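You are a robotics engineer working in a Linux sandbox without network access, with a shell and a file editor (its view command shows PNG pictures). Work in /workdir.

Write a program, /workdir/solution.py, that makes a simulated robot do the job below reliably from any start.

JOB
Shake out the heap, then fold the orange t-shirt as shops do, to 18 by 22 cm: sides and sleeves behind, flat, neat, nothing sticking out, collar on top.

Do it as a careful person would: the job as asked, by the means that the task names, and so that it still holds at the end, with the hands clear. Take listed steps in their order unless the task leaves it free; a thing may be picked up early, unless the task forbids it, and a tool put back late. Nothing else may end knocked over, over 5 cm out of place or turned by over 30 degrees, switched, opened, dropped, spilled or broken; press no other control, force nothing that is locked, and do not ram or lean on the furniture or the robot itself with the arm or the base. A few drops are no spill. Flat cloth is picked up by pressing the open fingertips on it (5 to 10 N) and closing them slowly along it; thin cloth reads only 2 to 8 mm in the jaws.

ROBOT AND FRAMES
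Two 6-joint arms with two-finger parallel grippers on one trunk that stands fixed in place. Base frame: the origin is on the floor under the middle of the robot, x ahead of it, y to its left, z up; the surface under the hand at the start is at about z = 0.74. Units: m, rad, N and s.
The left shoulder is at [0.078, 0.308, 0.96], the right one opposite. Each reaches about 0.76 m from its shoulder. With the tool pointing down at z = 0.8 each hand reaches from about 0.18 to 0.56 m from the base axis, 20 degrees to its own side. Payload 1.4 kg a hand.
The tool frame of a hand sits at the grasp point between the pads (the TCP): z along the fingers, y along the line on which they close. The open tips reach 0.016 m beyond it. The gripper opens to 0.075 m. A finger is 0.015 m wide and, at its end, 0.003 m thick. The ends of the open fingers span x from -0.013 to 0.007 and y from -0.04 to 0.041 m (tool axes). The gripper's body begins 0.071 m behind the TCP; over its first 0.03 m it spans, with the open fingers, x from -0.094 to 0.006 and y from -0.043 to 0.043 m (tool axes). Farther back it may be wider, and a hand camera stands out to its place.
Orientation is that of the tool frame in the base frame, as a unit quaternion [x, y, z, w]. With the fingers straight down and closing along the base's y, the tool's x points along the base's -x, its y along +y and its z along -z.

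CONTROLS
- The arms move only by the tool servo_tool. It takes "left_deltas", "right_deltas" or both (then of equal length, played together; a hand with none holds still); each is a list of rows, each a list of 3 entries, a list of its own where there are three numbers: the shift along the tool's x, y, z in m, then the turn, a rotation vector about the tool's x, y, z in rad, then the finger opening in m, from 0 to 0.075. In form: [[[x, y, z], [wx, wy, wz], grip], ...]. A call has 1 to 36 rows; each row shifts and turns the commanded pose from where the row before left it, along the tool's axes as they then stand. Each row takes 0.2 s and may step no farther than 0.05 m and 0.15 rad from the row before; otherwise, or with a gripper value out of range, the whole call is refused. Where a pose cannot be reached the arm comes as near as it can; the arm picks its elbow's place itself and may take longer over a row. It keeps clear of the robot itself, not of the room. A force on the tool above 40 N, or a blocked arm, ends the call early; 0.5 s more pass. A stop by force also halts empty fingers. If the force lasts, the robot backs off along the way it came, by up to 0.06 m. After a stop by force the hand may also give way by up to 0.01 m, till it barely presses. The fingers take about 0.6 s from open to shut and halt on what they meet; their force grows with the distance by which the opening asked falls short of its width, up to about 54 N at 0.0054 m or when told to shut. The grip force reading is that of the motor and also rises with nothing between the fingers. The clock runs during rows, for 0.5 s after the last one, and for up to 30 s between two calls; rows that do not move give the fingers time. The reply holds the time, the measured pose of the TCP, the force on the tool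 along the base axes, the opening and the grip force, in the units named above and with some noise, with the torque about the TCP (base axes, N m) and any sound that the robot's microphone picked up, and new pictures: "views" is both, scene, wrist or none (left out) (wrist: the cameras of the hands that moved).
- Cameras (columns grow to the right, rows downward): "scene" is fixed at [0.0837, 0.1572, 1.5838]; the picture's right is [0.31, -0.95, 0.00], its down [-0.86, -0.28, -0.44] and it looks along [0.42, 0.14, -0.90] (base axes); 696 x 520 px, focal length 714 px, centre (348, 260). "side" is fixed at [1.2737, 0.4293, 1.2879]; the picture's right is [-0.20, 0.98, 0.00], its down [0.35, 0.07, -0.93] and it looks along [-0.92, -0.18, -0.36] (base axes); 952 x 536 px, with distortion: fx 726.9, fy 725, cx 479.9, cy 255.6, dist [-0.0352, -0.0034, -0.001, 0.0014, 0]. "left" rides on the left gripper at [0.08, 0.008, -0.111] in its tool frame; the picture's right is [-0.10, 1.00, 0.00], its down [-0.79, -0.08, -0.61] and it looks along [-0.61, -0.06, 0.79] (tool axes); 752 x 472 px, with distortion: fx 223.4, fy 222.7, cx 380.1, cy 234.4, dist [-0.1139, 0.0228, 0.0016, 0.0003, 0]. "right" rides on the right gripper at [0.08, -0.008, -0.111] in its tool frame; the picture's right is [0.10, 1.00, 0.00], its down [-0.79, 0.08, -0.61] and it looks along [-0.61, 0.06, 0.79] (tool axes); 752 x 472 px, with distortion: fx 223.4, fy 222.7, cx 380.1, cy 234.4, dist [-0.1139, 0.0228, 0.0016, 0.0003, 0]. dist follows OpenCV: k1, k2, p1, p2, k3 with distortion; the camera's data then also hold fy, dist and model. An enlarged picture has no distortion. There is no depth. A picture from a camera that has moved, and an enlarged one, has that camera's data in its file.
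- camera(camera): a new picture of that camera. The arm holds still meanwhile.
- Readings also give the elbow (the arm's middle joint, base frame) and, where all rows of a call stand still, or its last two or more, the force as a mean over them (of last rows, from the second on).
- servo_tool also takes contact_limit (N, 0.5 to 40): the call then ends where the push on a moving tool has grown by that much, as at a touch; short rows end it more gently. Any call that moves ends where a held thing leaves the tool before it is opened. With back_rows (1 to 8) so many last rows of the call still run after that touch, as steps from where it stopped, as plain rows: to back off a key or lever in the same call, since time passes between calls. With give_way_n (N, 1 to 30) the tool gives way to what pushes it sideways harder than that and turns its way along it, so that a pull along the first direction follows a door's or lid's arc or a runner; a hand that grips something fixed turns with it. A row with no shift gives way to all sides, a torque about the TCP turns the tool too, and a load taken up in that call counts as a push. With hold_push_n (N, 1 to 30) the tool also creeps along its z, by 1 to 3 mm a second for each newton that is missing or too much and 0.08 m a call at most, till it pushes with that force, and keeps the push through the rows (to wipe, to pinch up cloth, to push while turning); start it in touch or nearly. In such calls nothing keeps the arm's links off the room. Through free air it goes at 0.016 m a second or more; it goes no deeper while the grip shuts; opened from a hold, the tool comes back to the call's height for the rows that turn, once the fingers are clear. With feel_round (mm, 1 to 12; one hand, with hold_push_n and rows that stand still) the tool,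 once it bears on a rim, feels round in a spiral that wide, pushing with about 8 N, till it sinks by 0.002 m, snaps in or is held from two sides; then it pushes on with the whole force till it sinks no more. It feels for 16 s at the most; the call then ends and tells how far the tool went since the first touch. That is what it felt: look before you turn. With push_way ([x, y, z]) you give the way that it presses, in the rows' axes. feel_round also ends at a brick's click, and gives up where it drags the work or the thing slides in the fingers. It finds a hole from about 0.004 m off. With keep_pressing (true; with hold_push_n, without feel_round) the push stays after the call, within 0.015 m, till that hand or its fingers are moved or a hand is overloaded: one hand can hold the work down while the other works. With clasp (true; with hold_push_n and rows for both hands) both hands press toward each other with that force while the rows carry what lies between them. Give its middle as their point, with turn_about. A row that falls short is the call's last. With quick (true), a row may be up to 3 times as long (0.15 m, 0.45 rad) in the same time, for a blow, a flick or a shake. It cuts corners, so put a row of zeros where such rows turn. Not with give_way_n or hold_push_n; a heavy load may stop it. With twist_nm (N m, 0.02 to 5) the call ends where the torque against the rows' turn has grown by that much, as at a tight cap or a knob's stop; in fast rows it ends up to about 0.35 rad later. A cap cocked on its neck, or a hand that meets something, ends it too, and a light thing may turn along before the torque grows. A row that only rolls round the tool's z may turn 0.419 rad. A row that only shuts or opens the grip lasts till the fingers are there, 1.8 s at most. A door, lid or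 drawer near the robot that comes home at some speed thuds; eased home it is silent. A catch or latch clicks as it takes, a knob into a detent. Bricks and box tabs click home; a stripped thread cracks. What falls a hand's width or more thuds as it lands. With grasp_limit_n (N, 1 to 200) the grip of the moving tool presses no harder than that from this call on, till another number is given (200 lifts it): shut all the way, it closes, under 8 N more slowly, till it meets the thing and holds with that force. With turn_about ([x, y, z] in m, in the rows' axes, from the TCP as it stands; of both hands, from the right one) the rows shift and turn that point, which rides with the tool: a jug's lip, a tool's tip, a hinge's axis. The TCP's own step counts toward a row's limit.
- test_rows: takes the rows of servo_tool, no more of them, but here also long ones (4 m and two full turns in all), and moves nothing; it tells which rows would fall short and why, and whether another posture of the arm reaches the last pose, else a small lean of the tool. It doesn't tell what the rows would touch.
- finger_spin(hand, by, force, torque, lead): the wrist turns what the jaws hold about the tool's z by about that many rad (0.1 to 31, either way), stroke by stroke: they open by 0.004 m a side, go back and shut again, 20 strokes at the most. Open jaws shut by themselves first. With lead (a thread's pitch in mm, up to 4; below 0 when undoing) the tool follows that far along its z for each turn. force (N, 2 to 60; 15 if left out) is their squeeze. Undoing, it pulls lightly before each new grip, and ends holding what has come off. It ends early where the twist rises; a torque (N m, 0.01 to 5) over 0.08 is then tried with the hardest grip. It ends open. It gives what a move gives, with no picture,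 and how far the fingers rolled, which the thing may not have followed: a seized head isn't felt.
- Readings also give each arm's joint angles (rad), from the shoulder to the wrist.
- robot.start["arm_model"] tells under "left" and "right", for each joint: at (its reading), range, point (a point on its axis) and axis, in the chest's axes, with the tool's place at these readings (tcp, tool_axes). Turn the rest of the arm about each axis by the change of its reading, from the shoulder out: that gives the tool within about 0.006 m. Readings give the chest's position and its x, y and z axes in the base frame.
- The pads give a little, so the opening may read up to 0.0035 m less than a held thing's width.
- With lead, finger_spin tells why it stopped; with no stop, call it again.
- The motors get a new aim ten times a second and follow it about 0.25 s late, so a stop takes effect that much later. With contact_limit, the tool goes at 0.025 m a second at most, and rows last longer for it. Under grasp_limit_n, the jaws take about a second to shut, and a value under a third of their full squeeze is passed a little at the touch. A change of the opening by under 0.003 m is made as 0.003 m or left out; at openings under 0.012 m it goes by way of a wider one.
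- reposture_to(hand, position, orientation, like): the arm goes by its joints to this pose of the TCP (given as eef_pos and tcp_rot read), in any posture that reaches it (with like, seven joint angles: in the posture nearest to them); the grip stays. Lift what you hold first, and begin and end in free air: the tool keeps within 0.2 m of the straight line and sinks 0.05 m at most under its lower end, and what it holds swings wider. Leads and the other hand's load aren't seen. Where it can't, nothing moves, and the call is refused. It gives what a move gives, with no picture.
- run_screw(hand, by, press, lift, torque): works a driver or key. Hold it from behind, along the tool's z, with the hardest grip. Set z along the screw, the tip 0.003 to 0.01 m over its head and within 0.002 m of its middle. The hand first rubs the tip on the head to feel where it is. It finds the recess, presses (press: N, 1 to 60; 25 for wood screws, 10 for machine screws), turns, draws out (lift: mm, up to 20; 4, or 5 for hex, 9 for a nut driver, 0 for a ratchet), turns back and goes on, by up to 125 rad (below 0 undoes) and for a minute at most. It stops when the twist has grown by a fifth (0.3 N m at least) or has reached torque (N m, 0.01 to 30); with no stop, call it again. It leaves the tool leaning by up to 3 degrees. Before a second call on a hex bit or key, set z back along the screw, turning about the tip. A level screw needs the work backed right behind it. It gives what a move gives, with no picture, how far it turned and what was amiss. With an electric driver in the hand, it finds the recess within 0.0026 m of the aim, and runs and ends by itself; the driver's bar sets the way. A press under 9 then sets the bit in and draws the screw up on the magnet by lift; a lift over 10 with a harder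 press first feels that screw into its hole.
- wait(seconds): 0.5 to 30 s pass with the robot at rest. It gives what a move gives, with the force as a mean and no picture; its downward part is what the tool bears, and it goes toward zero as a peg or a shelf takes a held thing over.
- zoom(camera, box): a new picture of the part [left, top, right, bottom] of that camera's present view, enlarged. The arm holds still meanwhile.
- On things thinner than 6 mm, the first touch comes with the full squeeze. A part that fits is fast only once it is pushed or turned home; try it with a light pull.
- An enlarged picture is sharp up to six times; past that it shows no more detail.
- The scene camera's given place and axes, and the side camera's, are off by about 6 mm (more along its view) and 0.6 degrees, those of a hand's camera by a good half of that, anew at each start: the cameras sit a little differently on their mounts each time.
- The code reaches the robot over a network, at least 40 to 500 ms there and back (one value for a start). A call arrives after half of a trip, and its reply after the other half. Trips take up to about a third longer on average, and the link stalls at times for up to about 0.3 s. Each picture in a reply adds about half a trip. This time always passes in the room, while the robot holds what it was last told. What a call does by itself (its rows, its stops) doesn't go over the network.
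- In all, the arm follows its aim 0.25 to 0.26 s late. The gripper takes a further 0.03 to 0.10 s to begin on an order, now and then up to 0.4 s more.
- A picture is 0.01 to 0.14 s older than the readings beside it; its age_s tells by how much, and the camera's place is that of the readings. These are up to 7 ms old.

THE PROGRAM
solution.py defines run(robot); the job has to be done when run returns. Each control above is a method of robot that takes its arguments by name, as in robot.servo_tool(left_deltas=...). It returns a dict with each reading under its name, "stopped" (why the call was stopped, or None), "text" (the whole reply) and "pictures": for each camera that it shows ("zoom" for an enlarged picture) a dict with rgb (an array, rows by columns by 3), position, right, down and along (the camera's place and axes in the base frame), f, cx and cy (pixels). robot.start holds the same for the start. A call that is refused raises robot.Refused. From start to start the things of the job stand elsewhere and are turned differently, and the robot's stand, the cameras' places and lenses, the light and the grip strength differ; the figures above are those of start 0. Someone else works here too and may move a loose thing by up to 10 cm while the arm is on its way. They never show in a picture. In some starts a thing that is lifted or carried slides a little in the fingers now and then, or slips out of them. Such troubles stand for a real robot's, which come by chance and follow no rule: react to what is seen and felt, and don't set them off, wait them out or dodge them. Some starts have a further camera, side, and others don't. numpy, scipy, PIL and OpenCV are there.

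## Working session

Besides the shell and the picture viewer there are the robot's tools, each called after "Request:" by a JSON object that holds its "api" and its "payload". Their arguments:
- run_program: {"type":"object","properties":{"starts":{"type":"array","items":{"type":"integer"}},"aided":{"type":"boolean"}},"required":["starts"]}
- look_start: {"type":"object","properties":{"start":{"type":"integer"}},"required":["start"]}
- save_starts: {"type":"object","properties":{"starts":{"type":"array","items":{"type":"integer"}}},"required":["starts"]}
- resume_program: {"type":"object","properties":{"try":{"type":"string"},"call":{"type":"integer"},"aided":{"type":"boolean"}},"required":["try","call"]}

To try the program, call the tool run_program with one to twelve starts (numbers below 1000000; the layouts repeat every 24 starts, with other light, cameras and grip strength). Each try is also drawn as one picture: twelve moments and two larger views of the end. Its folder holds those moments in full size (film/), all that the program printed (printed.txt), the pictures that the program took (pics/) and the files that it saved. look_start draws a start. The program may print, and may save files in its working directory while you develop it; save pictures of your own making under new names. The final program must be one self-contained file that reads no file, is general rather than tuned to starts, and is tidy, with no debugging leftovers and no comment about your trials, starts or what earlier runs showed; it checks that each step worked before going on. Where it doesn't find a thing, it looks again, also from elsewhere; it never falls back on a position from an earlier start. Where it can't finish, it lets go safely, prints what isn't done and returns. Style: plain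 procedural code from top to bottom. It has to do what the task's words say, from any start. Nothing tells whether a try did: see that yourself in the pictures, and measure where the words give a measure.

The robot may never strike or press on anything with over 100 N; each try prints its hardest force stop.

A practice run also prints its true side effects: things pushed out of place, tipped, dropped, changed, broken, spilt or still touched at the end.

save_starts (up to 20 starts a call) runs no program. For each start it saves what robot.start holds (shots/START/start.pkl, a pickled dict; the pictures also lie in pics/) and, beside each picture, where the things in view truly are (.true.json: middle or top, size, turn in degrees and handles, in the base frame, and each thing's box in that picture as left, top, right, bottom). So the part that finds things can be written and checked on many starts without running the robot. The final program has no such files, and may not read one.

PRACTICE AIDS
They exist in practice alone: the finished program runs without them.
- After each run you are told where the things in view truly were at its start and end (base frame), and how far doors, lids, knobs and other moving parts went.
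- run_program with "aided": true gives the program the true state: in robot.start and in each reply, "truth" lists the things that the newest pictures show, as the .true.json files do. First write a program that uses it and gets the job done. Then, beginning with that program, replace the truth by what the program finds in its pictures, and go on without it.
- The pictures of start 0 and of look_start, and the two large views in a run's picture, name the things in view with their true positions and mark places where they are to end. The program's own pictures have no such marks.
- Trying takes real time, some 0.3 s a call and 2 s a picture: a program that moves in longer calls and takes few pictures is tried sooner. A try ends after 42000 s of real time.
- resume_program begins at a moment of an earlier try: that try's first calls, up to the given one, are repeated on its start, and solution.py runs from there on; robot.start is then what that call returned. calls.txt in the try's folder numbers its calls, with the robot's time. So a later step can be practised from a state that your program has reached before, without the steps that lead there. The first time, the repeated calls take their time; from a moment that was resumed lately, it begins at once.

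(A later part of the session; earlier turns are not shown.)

```bash
cd /workdir/dev && wc -l *.py && cat core.py
```

```text
    10 c1.py
     9 c2.py
    72 c3.py
    14 c4.py
    25 c5.py
    22 calib0.py
    16 cl.py
    17 col.py
   377 core.py
   350 core5.py
    49 devlog.py
    69 exp2.py
    28 exp3.py
    36 exp4.py
   289 exp5.py
   292 exp6.py
    23 exp7.py
    34 exp8a.py
   201 hands.py
   205 hands6.py
    20 hi.py
   404 job.py
    23 kin.py
    65 lib0.py
    82 mock.py
    22 pr.py
    11 sn.py
    29 snaps.py
    28 t1.py
    36 vis.py
  2858 total
"""Shakes out a heaped t-shirt and folds it as shops do. Lengths are in m, in the base frame."""
from itertools import product

import cv2
import numpy as np
from scipy.ndimage import distance_transform_edt
from scipy.spatial.distance import cdist
from scipy.spatial.transform import Rotation

HANDS = ("left", "right")
ARM_BASE = {"left": np.array([0.06, 0.3]), "right": np.array([0.06, -0.3])}
TABLE = 0.74
FINGERTIP = 0.016
UP = np.array([0.0, 0.0, 1.0])

CELL = 0.002
GRID_ORIGIN = np.array([0.04, -0.40])
GRID_SHAPE = (400, 660)
GRID = GRID_ORIGIN + CELL * np.stack(np.indices(GRID_SHAPE), -1)

aim = {}      # hand -> the commanded position, orientation and opening
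reading = {}  # the newest readings
droop = {}    # hand -> how far it truly is turned from its reading, in the wrist's axes
shift = {}    # hand -> how far it truly is from its reading, near the table
cast = {}     # camera -> the table's tint in its pictures
table = {}    # the map of the table's speckle, and where the table is free


class Setback(Exception):
    """A step did not work; the shirt has to be looked at and taken up anew."""


def unit(vector):
    return vector / np.linalg.norm(vector)


def direction(angle):
    return np.array([np.cos(angle), np.sin(angle)])


def angle_of(vector):
    return np.arctan2(vector[1], vector[0])


def turn(vector):
    return Rotation.from_rotvec(vector).as_matrix()


def at(xy, z):
    return np.array([xy[0], xy[1], z])


# ---------------------------------------------------------------- arms

def facing(heading, tilt=0.0):
    """Fingers down, closing across the heading, their tips tilted toward it."""
    return Rotation.from_euler("ZY", [heading, np.pi - tilt]).as_matrix()


def wrist_angles(hand, position, orientation):
    """The tool's pitch in the arm's plane, its lean out of that plane, and its roll."""
    x, y, z = orientation.T
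    out = at(unit((position - 0.166 * z - 0.044 * x)[:2] - ARM_BASE[hand]), 0)
    pitch = np.arctan2(z @ out, -z[2])
    back = -out * np.cos(pitch) - UP * np.sin(pitch)
    return np.array([pitch, np.arcsin(z @ np.cross(UP, out)), np.arctan2(-back @ y, back @ x)])


def tool_axes(hand, position, pitch, lean, roll):
    """The orientation that these wrist angles give at this position."""
    span = position[:2] - ARM_BASE[hand]
    aside = 0.166 * np.sin(lean) + 0.044 * np.sin(roll) * np.cos(lean)
    azimuth = angle_of(span) - np.arcsin(np.clip(aside / np.linalg.norm(span), -1, 1))
    return Rotation.from_euler("ZY", [azimuth, np.pi - pitch]).as_matrix() @ \
        Rotation.from_euler("XZ", [-lean, roll]).as_matrix()


def reach_margin(hand, position, pitch, lean, roll):
    """Above zero where the arm reaches the pose; the pitch may be an array."""
    aside = 0.166 * np.sin(lean) + 0.044 * np.sin(roll) * np.cos(lean)
    along = 0.074 + 0.166 * np.cos(lean) - 0.044 * np.sin(roll) * np.sin(lean)
    back = 0.044 * np.cos(roll)
    radius = np.sqrt(max(np.sum((position[:2] - ARM_BASE[hand]) ** 2) - aside ** 2, 0))
    out = radius - along * np.sin(pitch) + back * np.cos(pitch) - 0.02
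    up = position[2] + along * np.cos(pitch) + back * np.sin(pitch) - 0.96
    stretch = np.hypot(out, up)
    upper, fore, d = 0.264, 0.2522, np.clip(stretch, 0.02, 0.516)
    shoulder = np.arctan2(out, up) - np.arccos((upper ** 2 + d ** 2 - fore ** 2) / (2 * upper * d))
    elbow = np.pi + 0.24 - np.arccos((upper ** 2 + fore ** 2 - d ** 2) / (2 * upper * fore))
    wrist = np.pi - pitch - shoulder - elbow
    return np.min([(0.504 - stretch) * 10, 1.49 - abs(wrist), 3.0 - elbow, 2.0 - shoulder, shoulder + 1.45], 0)


def reachable(hand, position, angles):
    """These wrist angles, with the pitch changed as little as the arm needs to get there."""
    pitches = angles[0] + np.array(sorted(np.arange(-95, 96) * 0.02, key=abs))
    margins = reach_margin(hand, position, pitches, *angles[1:])
    return np.array([pitches[np.argmax(np.minimum(margins, 0))], angles[1], np.clip(angles[2], -2.0, 2.0)])


def path_to(hand, start, goal, fractions):
    """Reachable poses along the straight line from one aim to the next."""
    first = wrist_angles(hand, *start[:2])
    last = reachable(hand, goal[0], wrist_angles(hand, *goal[:2]))
    poses = []
    for f in fractions:
        position = start[0] + f * (goal[0] - start[0])
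        angles = reachable(hand, position, first + f * (last - first))
        poses.append((position, tool_axes(hand, position, *angles), start[2] + f * (goal[2] - start[2])))
    return poses


def rows_through(poses):
    """The rows of servo_tool that lead through these poses."""
    return [[(a[1].T @ (b[0] - a[0])).tolist(), Rotation.from_matrix(a[1].T @ b[1]).as_rotvec().tolist(),
             float(np.clip(b[2], 0, 0.075))] for a, b in zip(poses, poses[1:])]


def to(position=None, orientation=None, opening=None):
    """A hand's next aim; what is left out stays."""
    return None if position is None else np.array(position, float), orientation, opening


def take_readings(reply):
    reading.update({key: value for key, value in reply.items() if key != "pictures"})


def measured(hand):
    return np.array(reading[hand + "_eef_pos"]), Rotation.from_quat(reading[hand + "_tcp_rot"]).as_matrix()


def move(robot, *waypoints, step=0.048, views="none", lag=0.04, **options):
    """Moves through waypoints, each {hand: to(...)}, and gives the last reply's pictures."""
    hands = [hand for hand in HANDS if any(hand in waypoint for waypoint in waypoints)]
    poses = {hand: [aim[hand]] for hand in hands}
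    widest_turn = 0.44 if options.get("quick") else 0.147
    for waypoint in waypoints:
        starts = {hand: poses[hand][-1] for hand in hands}
        goals = {hand: [old if new is None else new for old, new in zip(starts[hand], waypoint.get(hand, to()))]
                 for hand in hands}
        count = max(1, *(int(np.linalg.norm(goals[h][0] - starts[h][0]) / step + 0.99) for h in hands))
        for _ in range(8):
            legs = {h: path_to(h, starts[h], goals[h], np.arange(1, count + 1) / count) for h in hands}
            widest = max(np.linalg.norm(row[1]) for h in hands for row in rows_through([starts[h]] + legs[h]))
            if widest < widest_turn:
                break
            count = int(count * min(widest / widest_turn, 4) + 1)
        for hand in hands:
            poses[hand] += legs[hand]
    rows = {hand: rows_through(poses[hand]) for hand in hands}
    total = len(rows[hands[0]])
    for first in range(0, total, 36):
        last = min(first + 36, total)
        reply = robot.servo_tool(views=views if last == total else "none", **options,
                                 **{hand + "_deltas": rows[hand][first:last] for hand in hands})
        take_readings(reply)
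        aim.update({hand: poses[hand][last] for hand in hands})
        astray = max(np.linalg.norm(measured(hand)[0] - aim[hand][0]) for hand in hands)
        if reply["stopped"] or astray > lag:
            aim.update({hand: measured(hand) + aim[hand][2:] for hand in hands})
            raise Setback(reply["stopped"] or "a hand fell short of its aim")
    return reply["pictures"]


# ---------------------------------------------------------------- pictures

def project(view, points):
    """The pixels at which a view shows these points; far outside it for points that it can't show."""
    local = (points - view["position"]).astype(np.float32) @ view["axes"].astype(np.float32)
    depth = np.maximum(local[..., 2], 1e-3)
    x, y = local[..., 0] / depth, local[..., 1] / depth
    r2 = np.minimum(x * x + y * y, 6)
    k1, k2, p1, p2, k3 = map(float, view.get("dist", np.zeros(5)))
    radial = 1 + r2 * (k1 + r2 * (k2 + r2 * k3))
    u = view["cx"] + view["f"] * (x * radial + 2 * p1 * x * y + p2 * (r2 + 2 * x * x))
    v = view["cy"] + view.get("fy", view["f"]) * (y * radial + p1 * (r2 + 2 * y * y) + 2 * p2 * x * y)
    return np.stack([np.where(r2 < 6, u, -1e3), v], -1) - 0.5


def place_view(view, error):
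    """Puts a view's camera where it truly is: turned about its pivot and shifted by the six errors."""
    rotation = turn(error[:3])
    view["error"] = error
    view["axes"] = rotation @ view["read_axes"]
    view["position"] = view["pivot"] + rotation @ (view["read_position"] - view["pivot"]) + error[3:]


def tints_of(image):
    """How magenta and how warm each pixel is, and the logarithm of its brightness."""
    red, green, blue = cv2.split(np.log(image.astype(np.float32) + 3))
    return cv2.merge([red + blue - 2 * green, red - blue]), np.maximum(red, green)


def table_tint(camera, image):
    """The tint that the green table has in this camera."""
    tints, light = tints_of(cv2.blur(image, (4, 4))[::6, ::6])
    tints = tints[light > 3.8]
    if camera not in cast:
        cast[camera] = np.median(tints[tints[:, 0] < np.percentile(tints[:, 0], 25)], 0)
    for _ in range(3):
        alike = tints[np.linalg.norm(tints - cast[camera], axis=1) < 0.12]
        if len(alike) > 800:
            cast[camera] = np.median(alike, 0)
    return cast[camera]


def new_view(camera, picture):
    """A picture with its camera's place as far as it is known so far."""
    view = dict(picture, camera=camera, table_tint=table_tint(camera, picture["rgb"]),
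                read_position=np.array(picture["position"]),
                read_axes=np.array([picture[key] for key in ("right", "down", "along")]).T)
    if camera in HANDS:
        view["pivot"], orientation = measured(camera)
        view["wrist"] = wrist_axes(camera, view["pivot"], orientation)
        view["doubt"] = np.array([0.06] * 3 + [0.005] * 3)
        place_view(view, np.r_[view["wrist"] @ droop[camera], 0, 0, 0])
    else:
        view["pivot"] = view["read_position"]
        view["doubt"] = np.array([0.01] * 3 + [0.007] * 3)
        place_view(view, table.get("scene_error", np.zeros(6)))
    return view


def wrist_axes(hand, position, orientation):
    """The tool's axes without its roll."""
    return orientation @ turn([0, 0, -wrist_angles(hand, position, orientation)[2]])


def from_above(view, height=0.0):
    """The view's picture laid on the grid, for things of this height."""
    coarse = GRID[1::4, 1::4] + CELL / 2
    pixels = project(view, np.dstack([coarse, np.full(coarse.shape[:2], TABLE + height)]))
    pixels = cv2.resize(pixels.astype(np.float32), GRID_SHAPE[::-1])
    return cv2.remap(view["rgb"], pixels, None, cv2.INTER_LINEAR)


def disc(radius):
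    return cv2.getStructuringElement(cv2.MORPH_ELLIPSE, (2 * round(radius / CELL) + 1,) * 2)


def shaped(mask, operation, radius):
    return cv2.morphologyEx(mask.astype(np.uint8), operation, disc(radius)) > 0


def colours(view, height=0.0):
    """Masks, on the grid, of the bare table and of the orange cloth."""
    tints, light = tints_of(cv2.GaussianBlur(from_above(view, height), (0, 0), 0.7))
    magenta, warmth = cv2.split(tints - view["table_tint"])
    bare = (abs(magenta) < 0.15) & (abs(warmth) < 0.3) & (light > 3.3)
    return bare, (warmth > 0.55) & (magenta > 0.05) & (magenta < 0.8) & (light > 3.3)


def speckle(view):
    """The table's fine texture in this view, and how much each cell of it is worth."""
    image = from_above(view)
    bare = shaped(shaped(colours(view)[0], cv2.MORPH_CLOSE, 0.002), cv2.MORPH_ERODE, 0.006).astype(np.float32)
    light = np.log(image.sum(2, dtype=np.float32) + 10)
    ground = cv2.GaussianBlur(light * bare, (0, 0), 3) / (cv2.GaussianBlur(bare, (0, 0), 3) + 1e-6)
    texture = np.clip(cv2.GaussianBlur(light, (0, 0), 0.8) - ground, -0.03, 0.03) * bare
    height = view["position"][2] - TABLE
    pixel = (np.sum((GRID - view["position"][:2]) ** 2, -1) + height ** 2) / height / view["f"]
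    return texture, (bare * (pixel < 0.006) / (1 + (pixel / CELL) ** 4)).astype(np.float32)


def matches(first, second, search):
    """Pairs of points at which two speckle maps show the same spot of the table."""
    half, reach = 14, round(search / CELL)
    cover = [cv2.blur((worth > 0).astype(np.float32), (2 * half + 1,) * 2) for _, worth in (first, second)]
    edge, pairs = half + reach, []
    spots = np.argwhere(((cover[0] > 0.9) & (cover[1] > 0.7))[edge:-edge:14, edge:-edge:14]) * 14 + edge
    for i, j in spots[::len(spots) // 120 + 1]:
        score = cv2.matchTemplate(second[0][i - edge:i + edge + 1, j - edge:j + edge + 1],
                                  first[0][i - half:i + half + 1, j - half:j + half + 1], cv2.TM_CCOEFF_NORMED)
        _, best, _, (b, a) = cv2.minMaxLoc(score)
        if best > 0.28 + 3 * search and 0 < a < 2 * reach and 0 < b < 2 * reach:
            before, after = score[[a - 1, a], [b, b - 1]], score[[a + 1, a], [b, b + 1]]
            peak = (after - before) / (2 * (2 * best - before - after) + 1e-9)
            pairs.append([GRID[i, j], GRID[i, j] + CELL * (peak + (a - reach, b - reach))])
    return np.array(pairs).reshape(-1, 2, 2)


def on_table(view, rays):
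    """Where rays of a view meet the table, and how these points move with its six errors."""
    rays = rays @ view["axes"].T
    points = view["position"] + rays * (TABLE - view["position"][2]) / rays[:, 2:]
    arms = points - view["pivot"] - view["error"][3:]
    motion = np.stack([np.cross(axis, arms) for axis in np.eye(3)] + [arms * 0 + axis for axis in np.eye(3)], -1)
    return points[:, :2], motion[:, :2] - (rays[:, :2] / rays[:, 2:])[..., None] * motion[:, 2:]


def rays_to(view, points):
    return (np.c_[points, np.full(len(points), TABLE)] - view["position"]) @ view["axes"]


def align(views, search):
    """Corrects the cameras' places so that the table's speckle agrees with the map, or else among the views."""
    maps = [speckle(view) for view in views]
    if "texture" in table:
        known = (table["texture"] / (table["worth"] + 1e-6), table["worth"])
        links = [(a, None, matches(maps[a], known, search)) for a in range(len(views))]
    else:
        links = [(a, b, matches(maps[a], maps[b], search)) for a in range(len(views)) for b in range(a)]
    links = [(a, b, rays_to(views[a], pairs[:, 0]), pairs[:, 1] if b is None else rays_to(views[b], pairs[:, 1]))
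             for a, b, pairs in links if len(pairs) > 4]
    prior = np.concatenate([view["doubt"] for view in views]) ** -2.0
    for tolerance in np.geomspace(search / 2, 0.001, 8):
        normal, gradient = np.diag(prior), prior * np.concatenate([view["error"] for view in views])
        agreed = np.zeros(len(views))
        for a, b, rays, other in links:
            slope = np.zeros((len(rays), 2, len(views), 6))
            points, slope[:, :, a] = on_table(views[a], rays)
            if b is not None:
                other, motion = on_table(views[b], other)
                slope[:, :, b] = -motion
            gaps = points - other
            trust = 1 / (1 + np.sum(gaps ** 2, 1) / tolerance ** 2)
            agreed[[a, a if b is None else b]] += np.sum(trust > 0.3)
            slope = slope.reshape(gaps.size, -1)
            weighted = slope.T * np.repeat(trust, 2) / 0.002 ** 2
            normal, gradient = normal + weighted @ slope, gradient + weighted @ gaps.ravel()
        for view, change in zip(views, np.linalg.solve(normal, gradient).reshape(-1, 6)):
            place_view(view, view["error"] - change)
    for view, count in zip(views, agreed):
        view["agreed"] = count


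def remember(view):
    """Adds an aligned view to the map of the table and to what is known of its camera."""
    texture, worth = speckle(view)
    table["texture"] = table.get("texture", 0) + texture * worth
    table["worth"] = table.get("worth", 0) + worth
    if view["camera"] in HANDS:
        droop[view["camera"]] = view["wrist"].T @ view["error"][:3]
    else:
        table["scene_error"] = view["error"]


def views_of(pictures):
    """The pictures of a reply, each with its camera's true place."""
    views = []
    for camera, picture in pictures.items():
        view = new_view(camera, picture)
        if camera in HANDS:
            guess = view["error"]
            align([view], 0.02)
            if view["agreed"] >= 8:
                remember(view)
            else:
                place_view(view, guess)
        views.append(view)
    return views


def shirt_mask(views, height=0.002):
    """The shirt's outline from above: what some view shows orange and none shows bare, its print filled in."""
    seen = [colours(view, height) for view in views]
    bare = np.any([shaped(masks[0], cv2.MORPH_OPEN, 0.002) for masks in seen], 0)
    cloth = np.any([masks[1] for masks in seen], 0) & ~bare & table["top"]
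    outlines = cv2.findContours(shaped(cloth, cv2.MORPH_OPEN, 0.002).astype(np.uint8), cv2.RETR_EXTERNAL,
                                cv2.CHAIN_APPROX_SIMPLE)[0]
    mask = np.zeros(GRID_SHAPE, np.uint8)
    if outlines:
        cv2.drawContours(mask, [max(outlines, key=cv2.contourArea)], 0, 1, -1)
    return (mask > 0) & ~bare


def chart_table(views):
    """Aligns the first views with each other and notes where the table is, and where it is free."""
    for search in (0.05, 0.014, 0.008):
        align(views, search)
    for view in views:
        remember(view)
    bare = shaped(np.any([colours(view)[0] for view in views], 0), cv2.MORPH_OPEN, 0.01)
    hull = cv2.convexHull(cv2.findNonZero((table["worth"] > 0.05).astype(np.uint8)))
    table["top"] = shaped(cv2.fillConvexPoly(np.zeros(GRID_SHAPE, np.uint8), hull, 1), cv2.MORPH_DILATE, 0.02)
    cloth = shaped(shirt_mask(views), cv2.MORPH_DILATE, 0.02)
    table["free"] = shaped(bare | cloth, cv2.MORPH_CLOSE, 0.03)
```

```bash
cd /workdir/dev && cat hands.py
```

```text
# ---------------------------------------------------------------- handling cloth

HULL = np.array([[x, y, z] for x in (-0.094, -0.045, 0.006) for y in (-0.055, 0, 0.055) for z in (-0.075, -0.12)] +
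                [[0.1, y, z] for y in (-0.025, 0.025) for z in (-0.1, -0.13)] + [[0, -0.04, -0.2], [0, 0.04, -0.2]])
BEAM = np.array([0.172, 0.47, 0.89])
BRISK = {"quick": True, "step": 0.08}
SQUEEZE = {"grasp_limit_n": 45}


def wrapped(angle):
    return (angle + np.pi) % (2 * np.pi) - np.pi


def cells(points):
    """The grid's indices of these points."""
    indices = np.clip(np.round((points[..., :2] - GRID_ORIGIN) / CELL), 0, np.array(GRID_SHAPE) - 1).astype(int)
    return indices[..., 0], indices[..., 1]


def headed(hand, position, heading, opening=None):
    """An aim with the fingers down and as near to this heading as the wrist turns."""
    radial = angle_of(np.asarray(position[:2]) - ARM_BASE[hand])
    return to(position, facing(radial + np.clip(wrapped(heading - radial), -1.85, 1.85)), opening)


def ways_to_stand(hand, spot, closing, heading, tilt):
    """The best orientations in which the fingertips reach a spot on the table, clear of the robot's beam and of
    other things, closing as nearly as they can along a direction, near to a heading and a tilt; with their costs."""
    changes, sides, tilts = np.meshgrid(np.arange(-1.5, 1.51, 0.125), (-1, 1), np.arange(-0.52, 0.62, 0.08))
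    headings = angle_of(closing) + sides * np.pi / 2 + changes
    costs = (3 * abs(changes) + abs(tilts - tilt) + 0.4 * abs(wrapped(headings - heading))).ravel()
    orientations = Rotation.from_euler("ZY", np.c_[headings.ravel(), np.pi - tilts.ravel()]).as_matrix()
    positions = at(spot, TABLE) - FINGERTIP * orientations[:, :, 2]
    hulls = positions[:, None] + HULL @ orientations.transpose(0, 2, 1)
    touching = ~table["free"][cells(hulls)] & (hulls[..., 0] > 0.4) & (hulls[..., 2] < TABLE + 0.1)
    clear = ~np.any(touching | np.all(hulls < BEAM, 2), 1)
    ways = []
    for k in sorted(np.flatnonzero(clear), key=costs.__getitem__):
        wrist = wrist_angles(hand, positions[k], orientations[k])
        if abs(wrist[2]) < 1.9 and all(reach_margin(hand, positions[k] + UP * dz, *wrist) > 0 for dz in (-0.02, 0.03)):
            ways.append((costs[k], orientations[k], hulls[k]))
            if len(ways) == 60:
                break
    return ways


def stances_for(wishes):
    """An orientation for each hand's wish (spot, closing, heading, tilt), such that the hands keep apart."""
    ways = [ways_to_stand(hand, *wishes[hand]) if hand in wishes else
            [(0, aim[hand][1], aim[hand][0] + HULL @ aim[hand][1].T)] for hand in HANDS]
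    for left, right in sorted(product(*ways), key=lambda both: both[0][0] + both[1][0]):
        if cdist(left[2], right[2]).min() > 0.05:
            return {hand: way[1] for hand, way in zip(HANDS, (left, right)) if hand in wishes}
    raise Setback("the hands can't reach the cloth")


def tips_at(hand, spot, height, orientation, opening=None):
    """The aim that truly brings the fingertips this high over a spot."""
    position = at(spot, TABLE + height) - FINGERTIP * orientation[:, 2] - shift[hand]
    return to(position, turn(-wrist_axes(hand, position, orientation) @ droop[hand]) @ orientation, opening)


def above(hand, height):
    return to(aim[hand][0] + UP * height)


def hover(robot, spots, stances, opening):
    """Brings the hands just over their spots and gives what each one's camera sees from there."""
    shift.update({hand: np.zeros(3) for hand in spots})
    ways = [{hand: tips_at(hand, spots[hand], height, stances[hand], opening) for hand in spots}
            for height in (0.135, 0.085, 0.06, 0.055)]
    views = {view["camera"]: view for view in views_of(move(robot, *ways, views="wrist", **BRISK))}
    for hand in spots:
        shift[hand] = views[hand]["error"][3:] + (measured(hand)[0] - aim[hand][0]) * [0.5, 0.5, 0]
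    return views


def press_and_close(robot, spots, stances):
    """Presses the open fingertips on their spots and closes them; an arm is softer the farther it reaches."""
    depths = {hand: 0.007 + 0.045 * np.sum((spots[hand] - ARM_BASE[hand]) ** 2) for hand in spots}
    ways = [{hand: tips_at(hand, spots[hand], height - share * depths[hand], stances[hand]) for hand in spots}
            for height, share in ((0.03, 0), (0.012, 0), (0.006, 0.5), (0.001, 1), (0, 1))]
    move(robot, *ways, {hand: to(opening=0.0) for hand in spots}, lag=0.05, **SQUEEZE)


def farthest(mask, way, near=None, within=0.0):
    """The point of a mask that lies farthest in a direction, of those near a point if one is given."""
    points = GRID[mask]
    if near is not None:
        points = points[np.linalg.norm(points - near, axis=1) < within]
    if len(points) < 30:
        raise Setback("no cloth is where it was expected")
    return points[np.argpartition(points @ way, -5)[-5:]].mean(0)


def tip_of(mask, way):
    """The outline's farthest corner in a direction, and the way that it points."""
    points, tip = GRID[mask], None
    for _ in range(2):
        tip = farthest(mask, way, tip, 0.05)
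        outward = unit(tip - points[np.linalg.norm(points - tip, axis=1) < 0.045].mean(0))
        way = unit(way + outward)
    return tip, unit(way + outward)


def grip(corner, outward, heading, inward=None, aside=0.0, search=0.06, tilt=0.0):
    """Where to pinch: at a corner that points outward, looked for again from near, and closing along inward."""
    return {"corner": corner, "outward": outward, "heading": heading, "tilt": tilt, "aside": aside, "search": search,
            "inward": -outward if inward is None else inward}


def holds_cloth(hand):
    return reading[hand + "_width"] > 0.0006


def check_hold(hands):
    for hand in hands:
        if not holds_cloth(hand):
            raise Setback("the %s hand holds no cloth" % hand)


def plan_pinch(grips, inset):
    """The spots this far inside the cloth's edge, and the hands' stances over them."""
    spots = {hand: g["corner"] + g["aside"] + g["inward"] * inset for hand, g in grips.items()}
    return spots, stances_for({hand: (spots[hand], g["inward"], g["heading"], g["tilt"]) for hand, g in grips.items()})


def pinch(robot, grips, bite=0.034, overhang=-0.004, height=0.002):
    """Pinches up the cloth's edge, the outer finger overhanging it; gives the points under the inner fingers,
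    with the hands' orientations."""
    held = {}
    for _ in range(3):
        gap = bite + overhang
        views = hover(robot, *plan_pinch(grips, bite - gap / 2), gap)
        for hand, g in grips.items():
            if g["search"]:
                old = g["corner"]  #dev
                g["corner"] = farthest(shirt_mask([views[hand]], height), g["outward"], g["corner"], g["search"])
                note('  pinch', hand, old, 'moved', (g['corner'] - old) * 1000, 'agreed', views[hand]['agreed'], 'shift', shift[hand] * 1000)
        spots, stances = plan_pinch(grips, bite - gap / 2)
        for hand, g in grips.items():
            closing = stances[hand][:2, 1]
            held[hand] = spots[hand] + np.sign(closing @ g["inward"]) * closing * gap / 2, stances[hand]
        snap(list(views.values()), None, [p for h in grips for p in (grips[h]['corner'], held[h][0])], '.pinch')
        press_and_close(robot, spots, stances)
        for h in grips: note('  closed', h, 'bite', bite, overhang, 'head', round(np.degrees(wrapped(angle_of(stances[h][:2, 1]) - np.pi / 2))), 'tilt', round(np.arccos(-stances[h][2, 2]), 2), 'off', round(np.degrees(np.arccos(min(1, abs(stances[h][:2, 1] @ grips[h]['inward']))))), 'lag', (measured(h)[0] - aim[h][0]) * 1000, reading[h + '_ft_force'][2], 'w', reading[h + '_width'], reading[h + '_finger_force'])  #dev
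        grips = {hand: g for hand, g in grips.items() if not holds_cloth(hand)}
        if not grips:
            return held
        move(robot, {hand: above(hand, 0.06) for hand in grips})
        bite, overhang = bite + 0.008, min(overhang, 0.004)
    raise Setback("the fingers catch no cloth")


def shake(robot, hands):
    low, high = ({hand: above(hand, height) for hand in hands} for height in (-0.07, 0))
    move(robot, low, high, low, high, step=0.14, quick=True)
    check_hold(hands)


def let_go(robot, hands, rise=0.06):
    move(robot, {hand: to(opening=0.04) for hand in hands}, {hand: above(hand, rise) for hand in hands}, lag=0.06)


def span():
    return np.linalg.norm(measured("left")[0] - measured("right")[0])


def stretch(robot):
    """Draws the hands apart till the cloth between them is just taut, and gives their distance."""
    while True:
        check_hold(HANDS)
        apart = aim["left"][0] - aim["right"][0]
        note('  stretch', np.linalg.norm(apart), span())
        if np.linalg.norm(apart) - span() > 0.0105 or span() > 0.53:
            return span()
        step = 0.016 * unit(apart)
        move(robot, {"left": to(aim["left"][0] + step), "right": to(aim["right"][0] - step)})


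def carry_over(robot, held, targets, landing=0.012, arch=0.3):
    """Carries pinched edges over in an arc, and brushes them flat in letting go."""
    arrivals = stances_for({hand: (targets[hand], axes[:2, 1], angle_of(axes[:2, 1]) - np.pi / 2, np.arcsin(-axes[2, 0]))
                            for hand, (_, axes) in held.items()})
    ways = []
    for angle in np.linspace(0.7, np.pi, 6):
        ways.append({})
        for hand, (start, orientation) in held.items():
            spot = start + (targets[hand] - start) * (1 - np.cos(angle)) / 2
            rise = (0.012 + arch * np.linalg.norm(targets[hand] - start)) * np.sin(angle)
            ways[-1][hand] = tips_at(hand, spot, landing * (0.5 + angle / 2 / np.pi) + rise,
                                     orientation if angle < 1.5 else arrivals[hand])
    snap(views_of(move(robot, *ways, step=0.035, views="both")), None, list(targets.values()), '.over')  #dev= move(robot, *ways, step=0.035)
    note('  over', [(h, measured(h)[0], (measured(h)[0] - aim[h][0]) * 1000, reading[h + '_width']) for h in held])
    check_hold(held)
    onward = {hand: at(unit(targets[hand] - held[hand][0]), 0) for hand in held}
    move(robot, {hand: to(opening=0.016) for hand in held},
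         {hand: to(aim[hand][0] + 0.02 * onward[hand] + 0.004 * UP, None, 0.04) for hand in held},
         {hand: to(aim[hand][0] + 0.03 * onward[hand] + 0.05 * UP) for hand in held})
```

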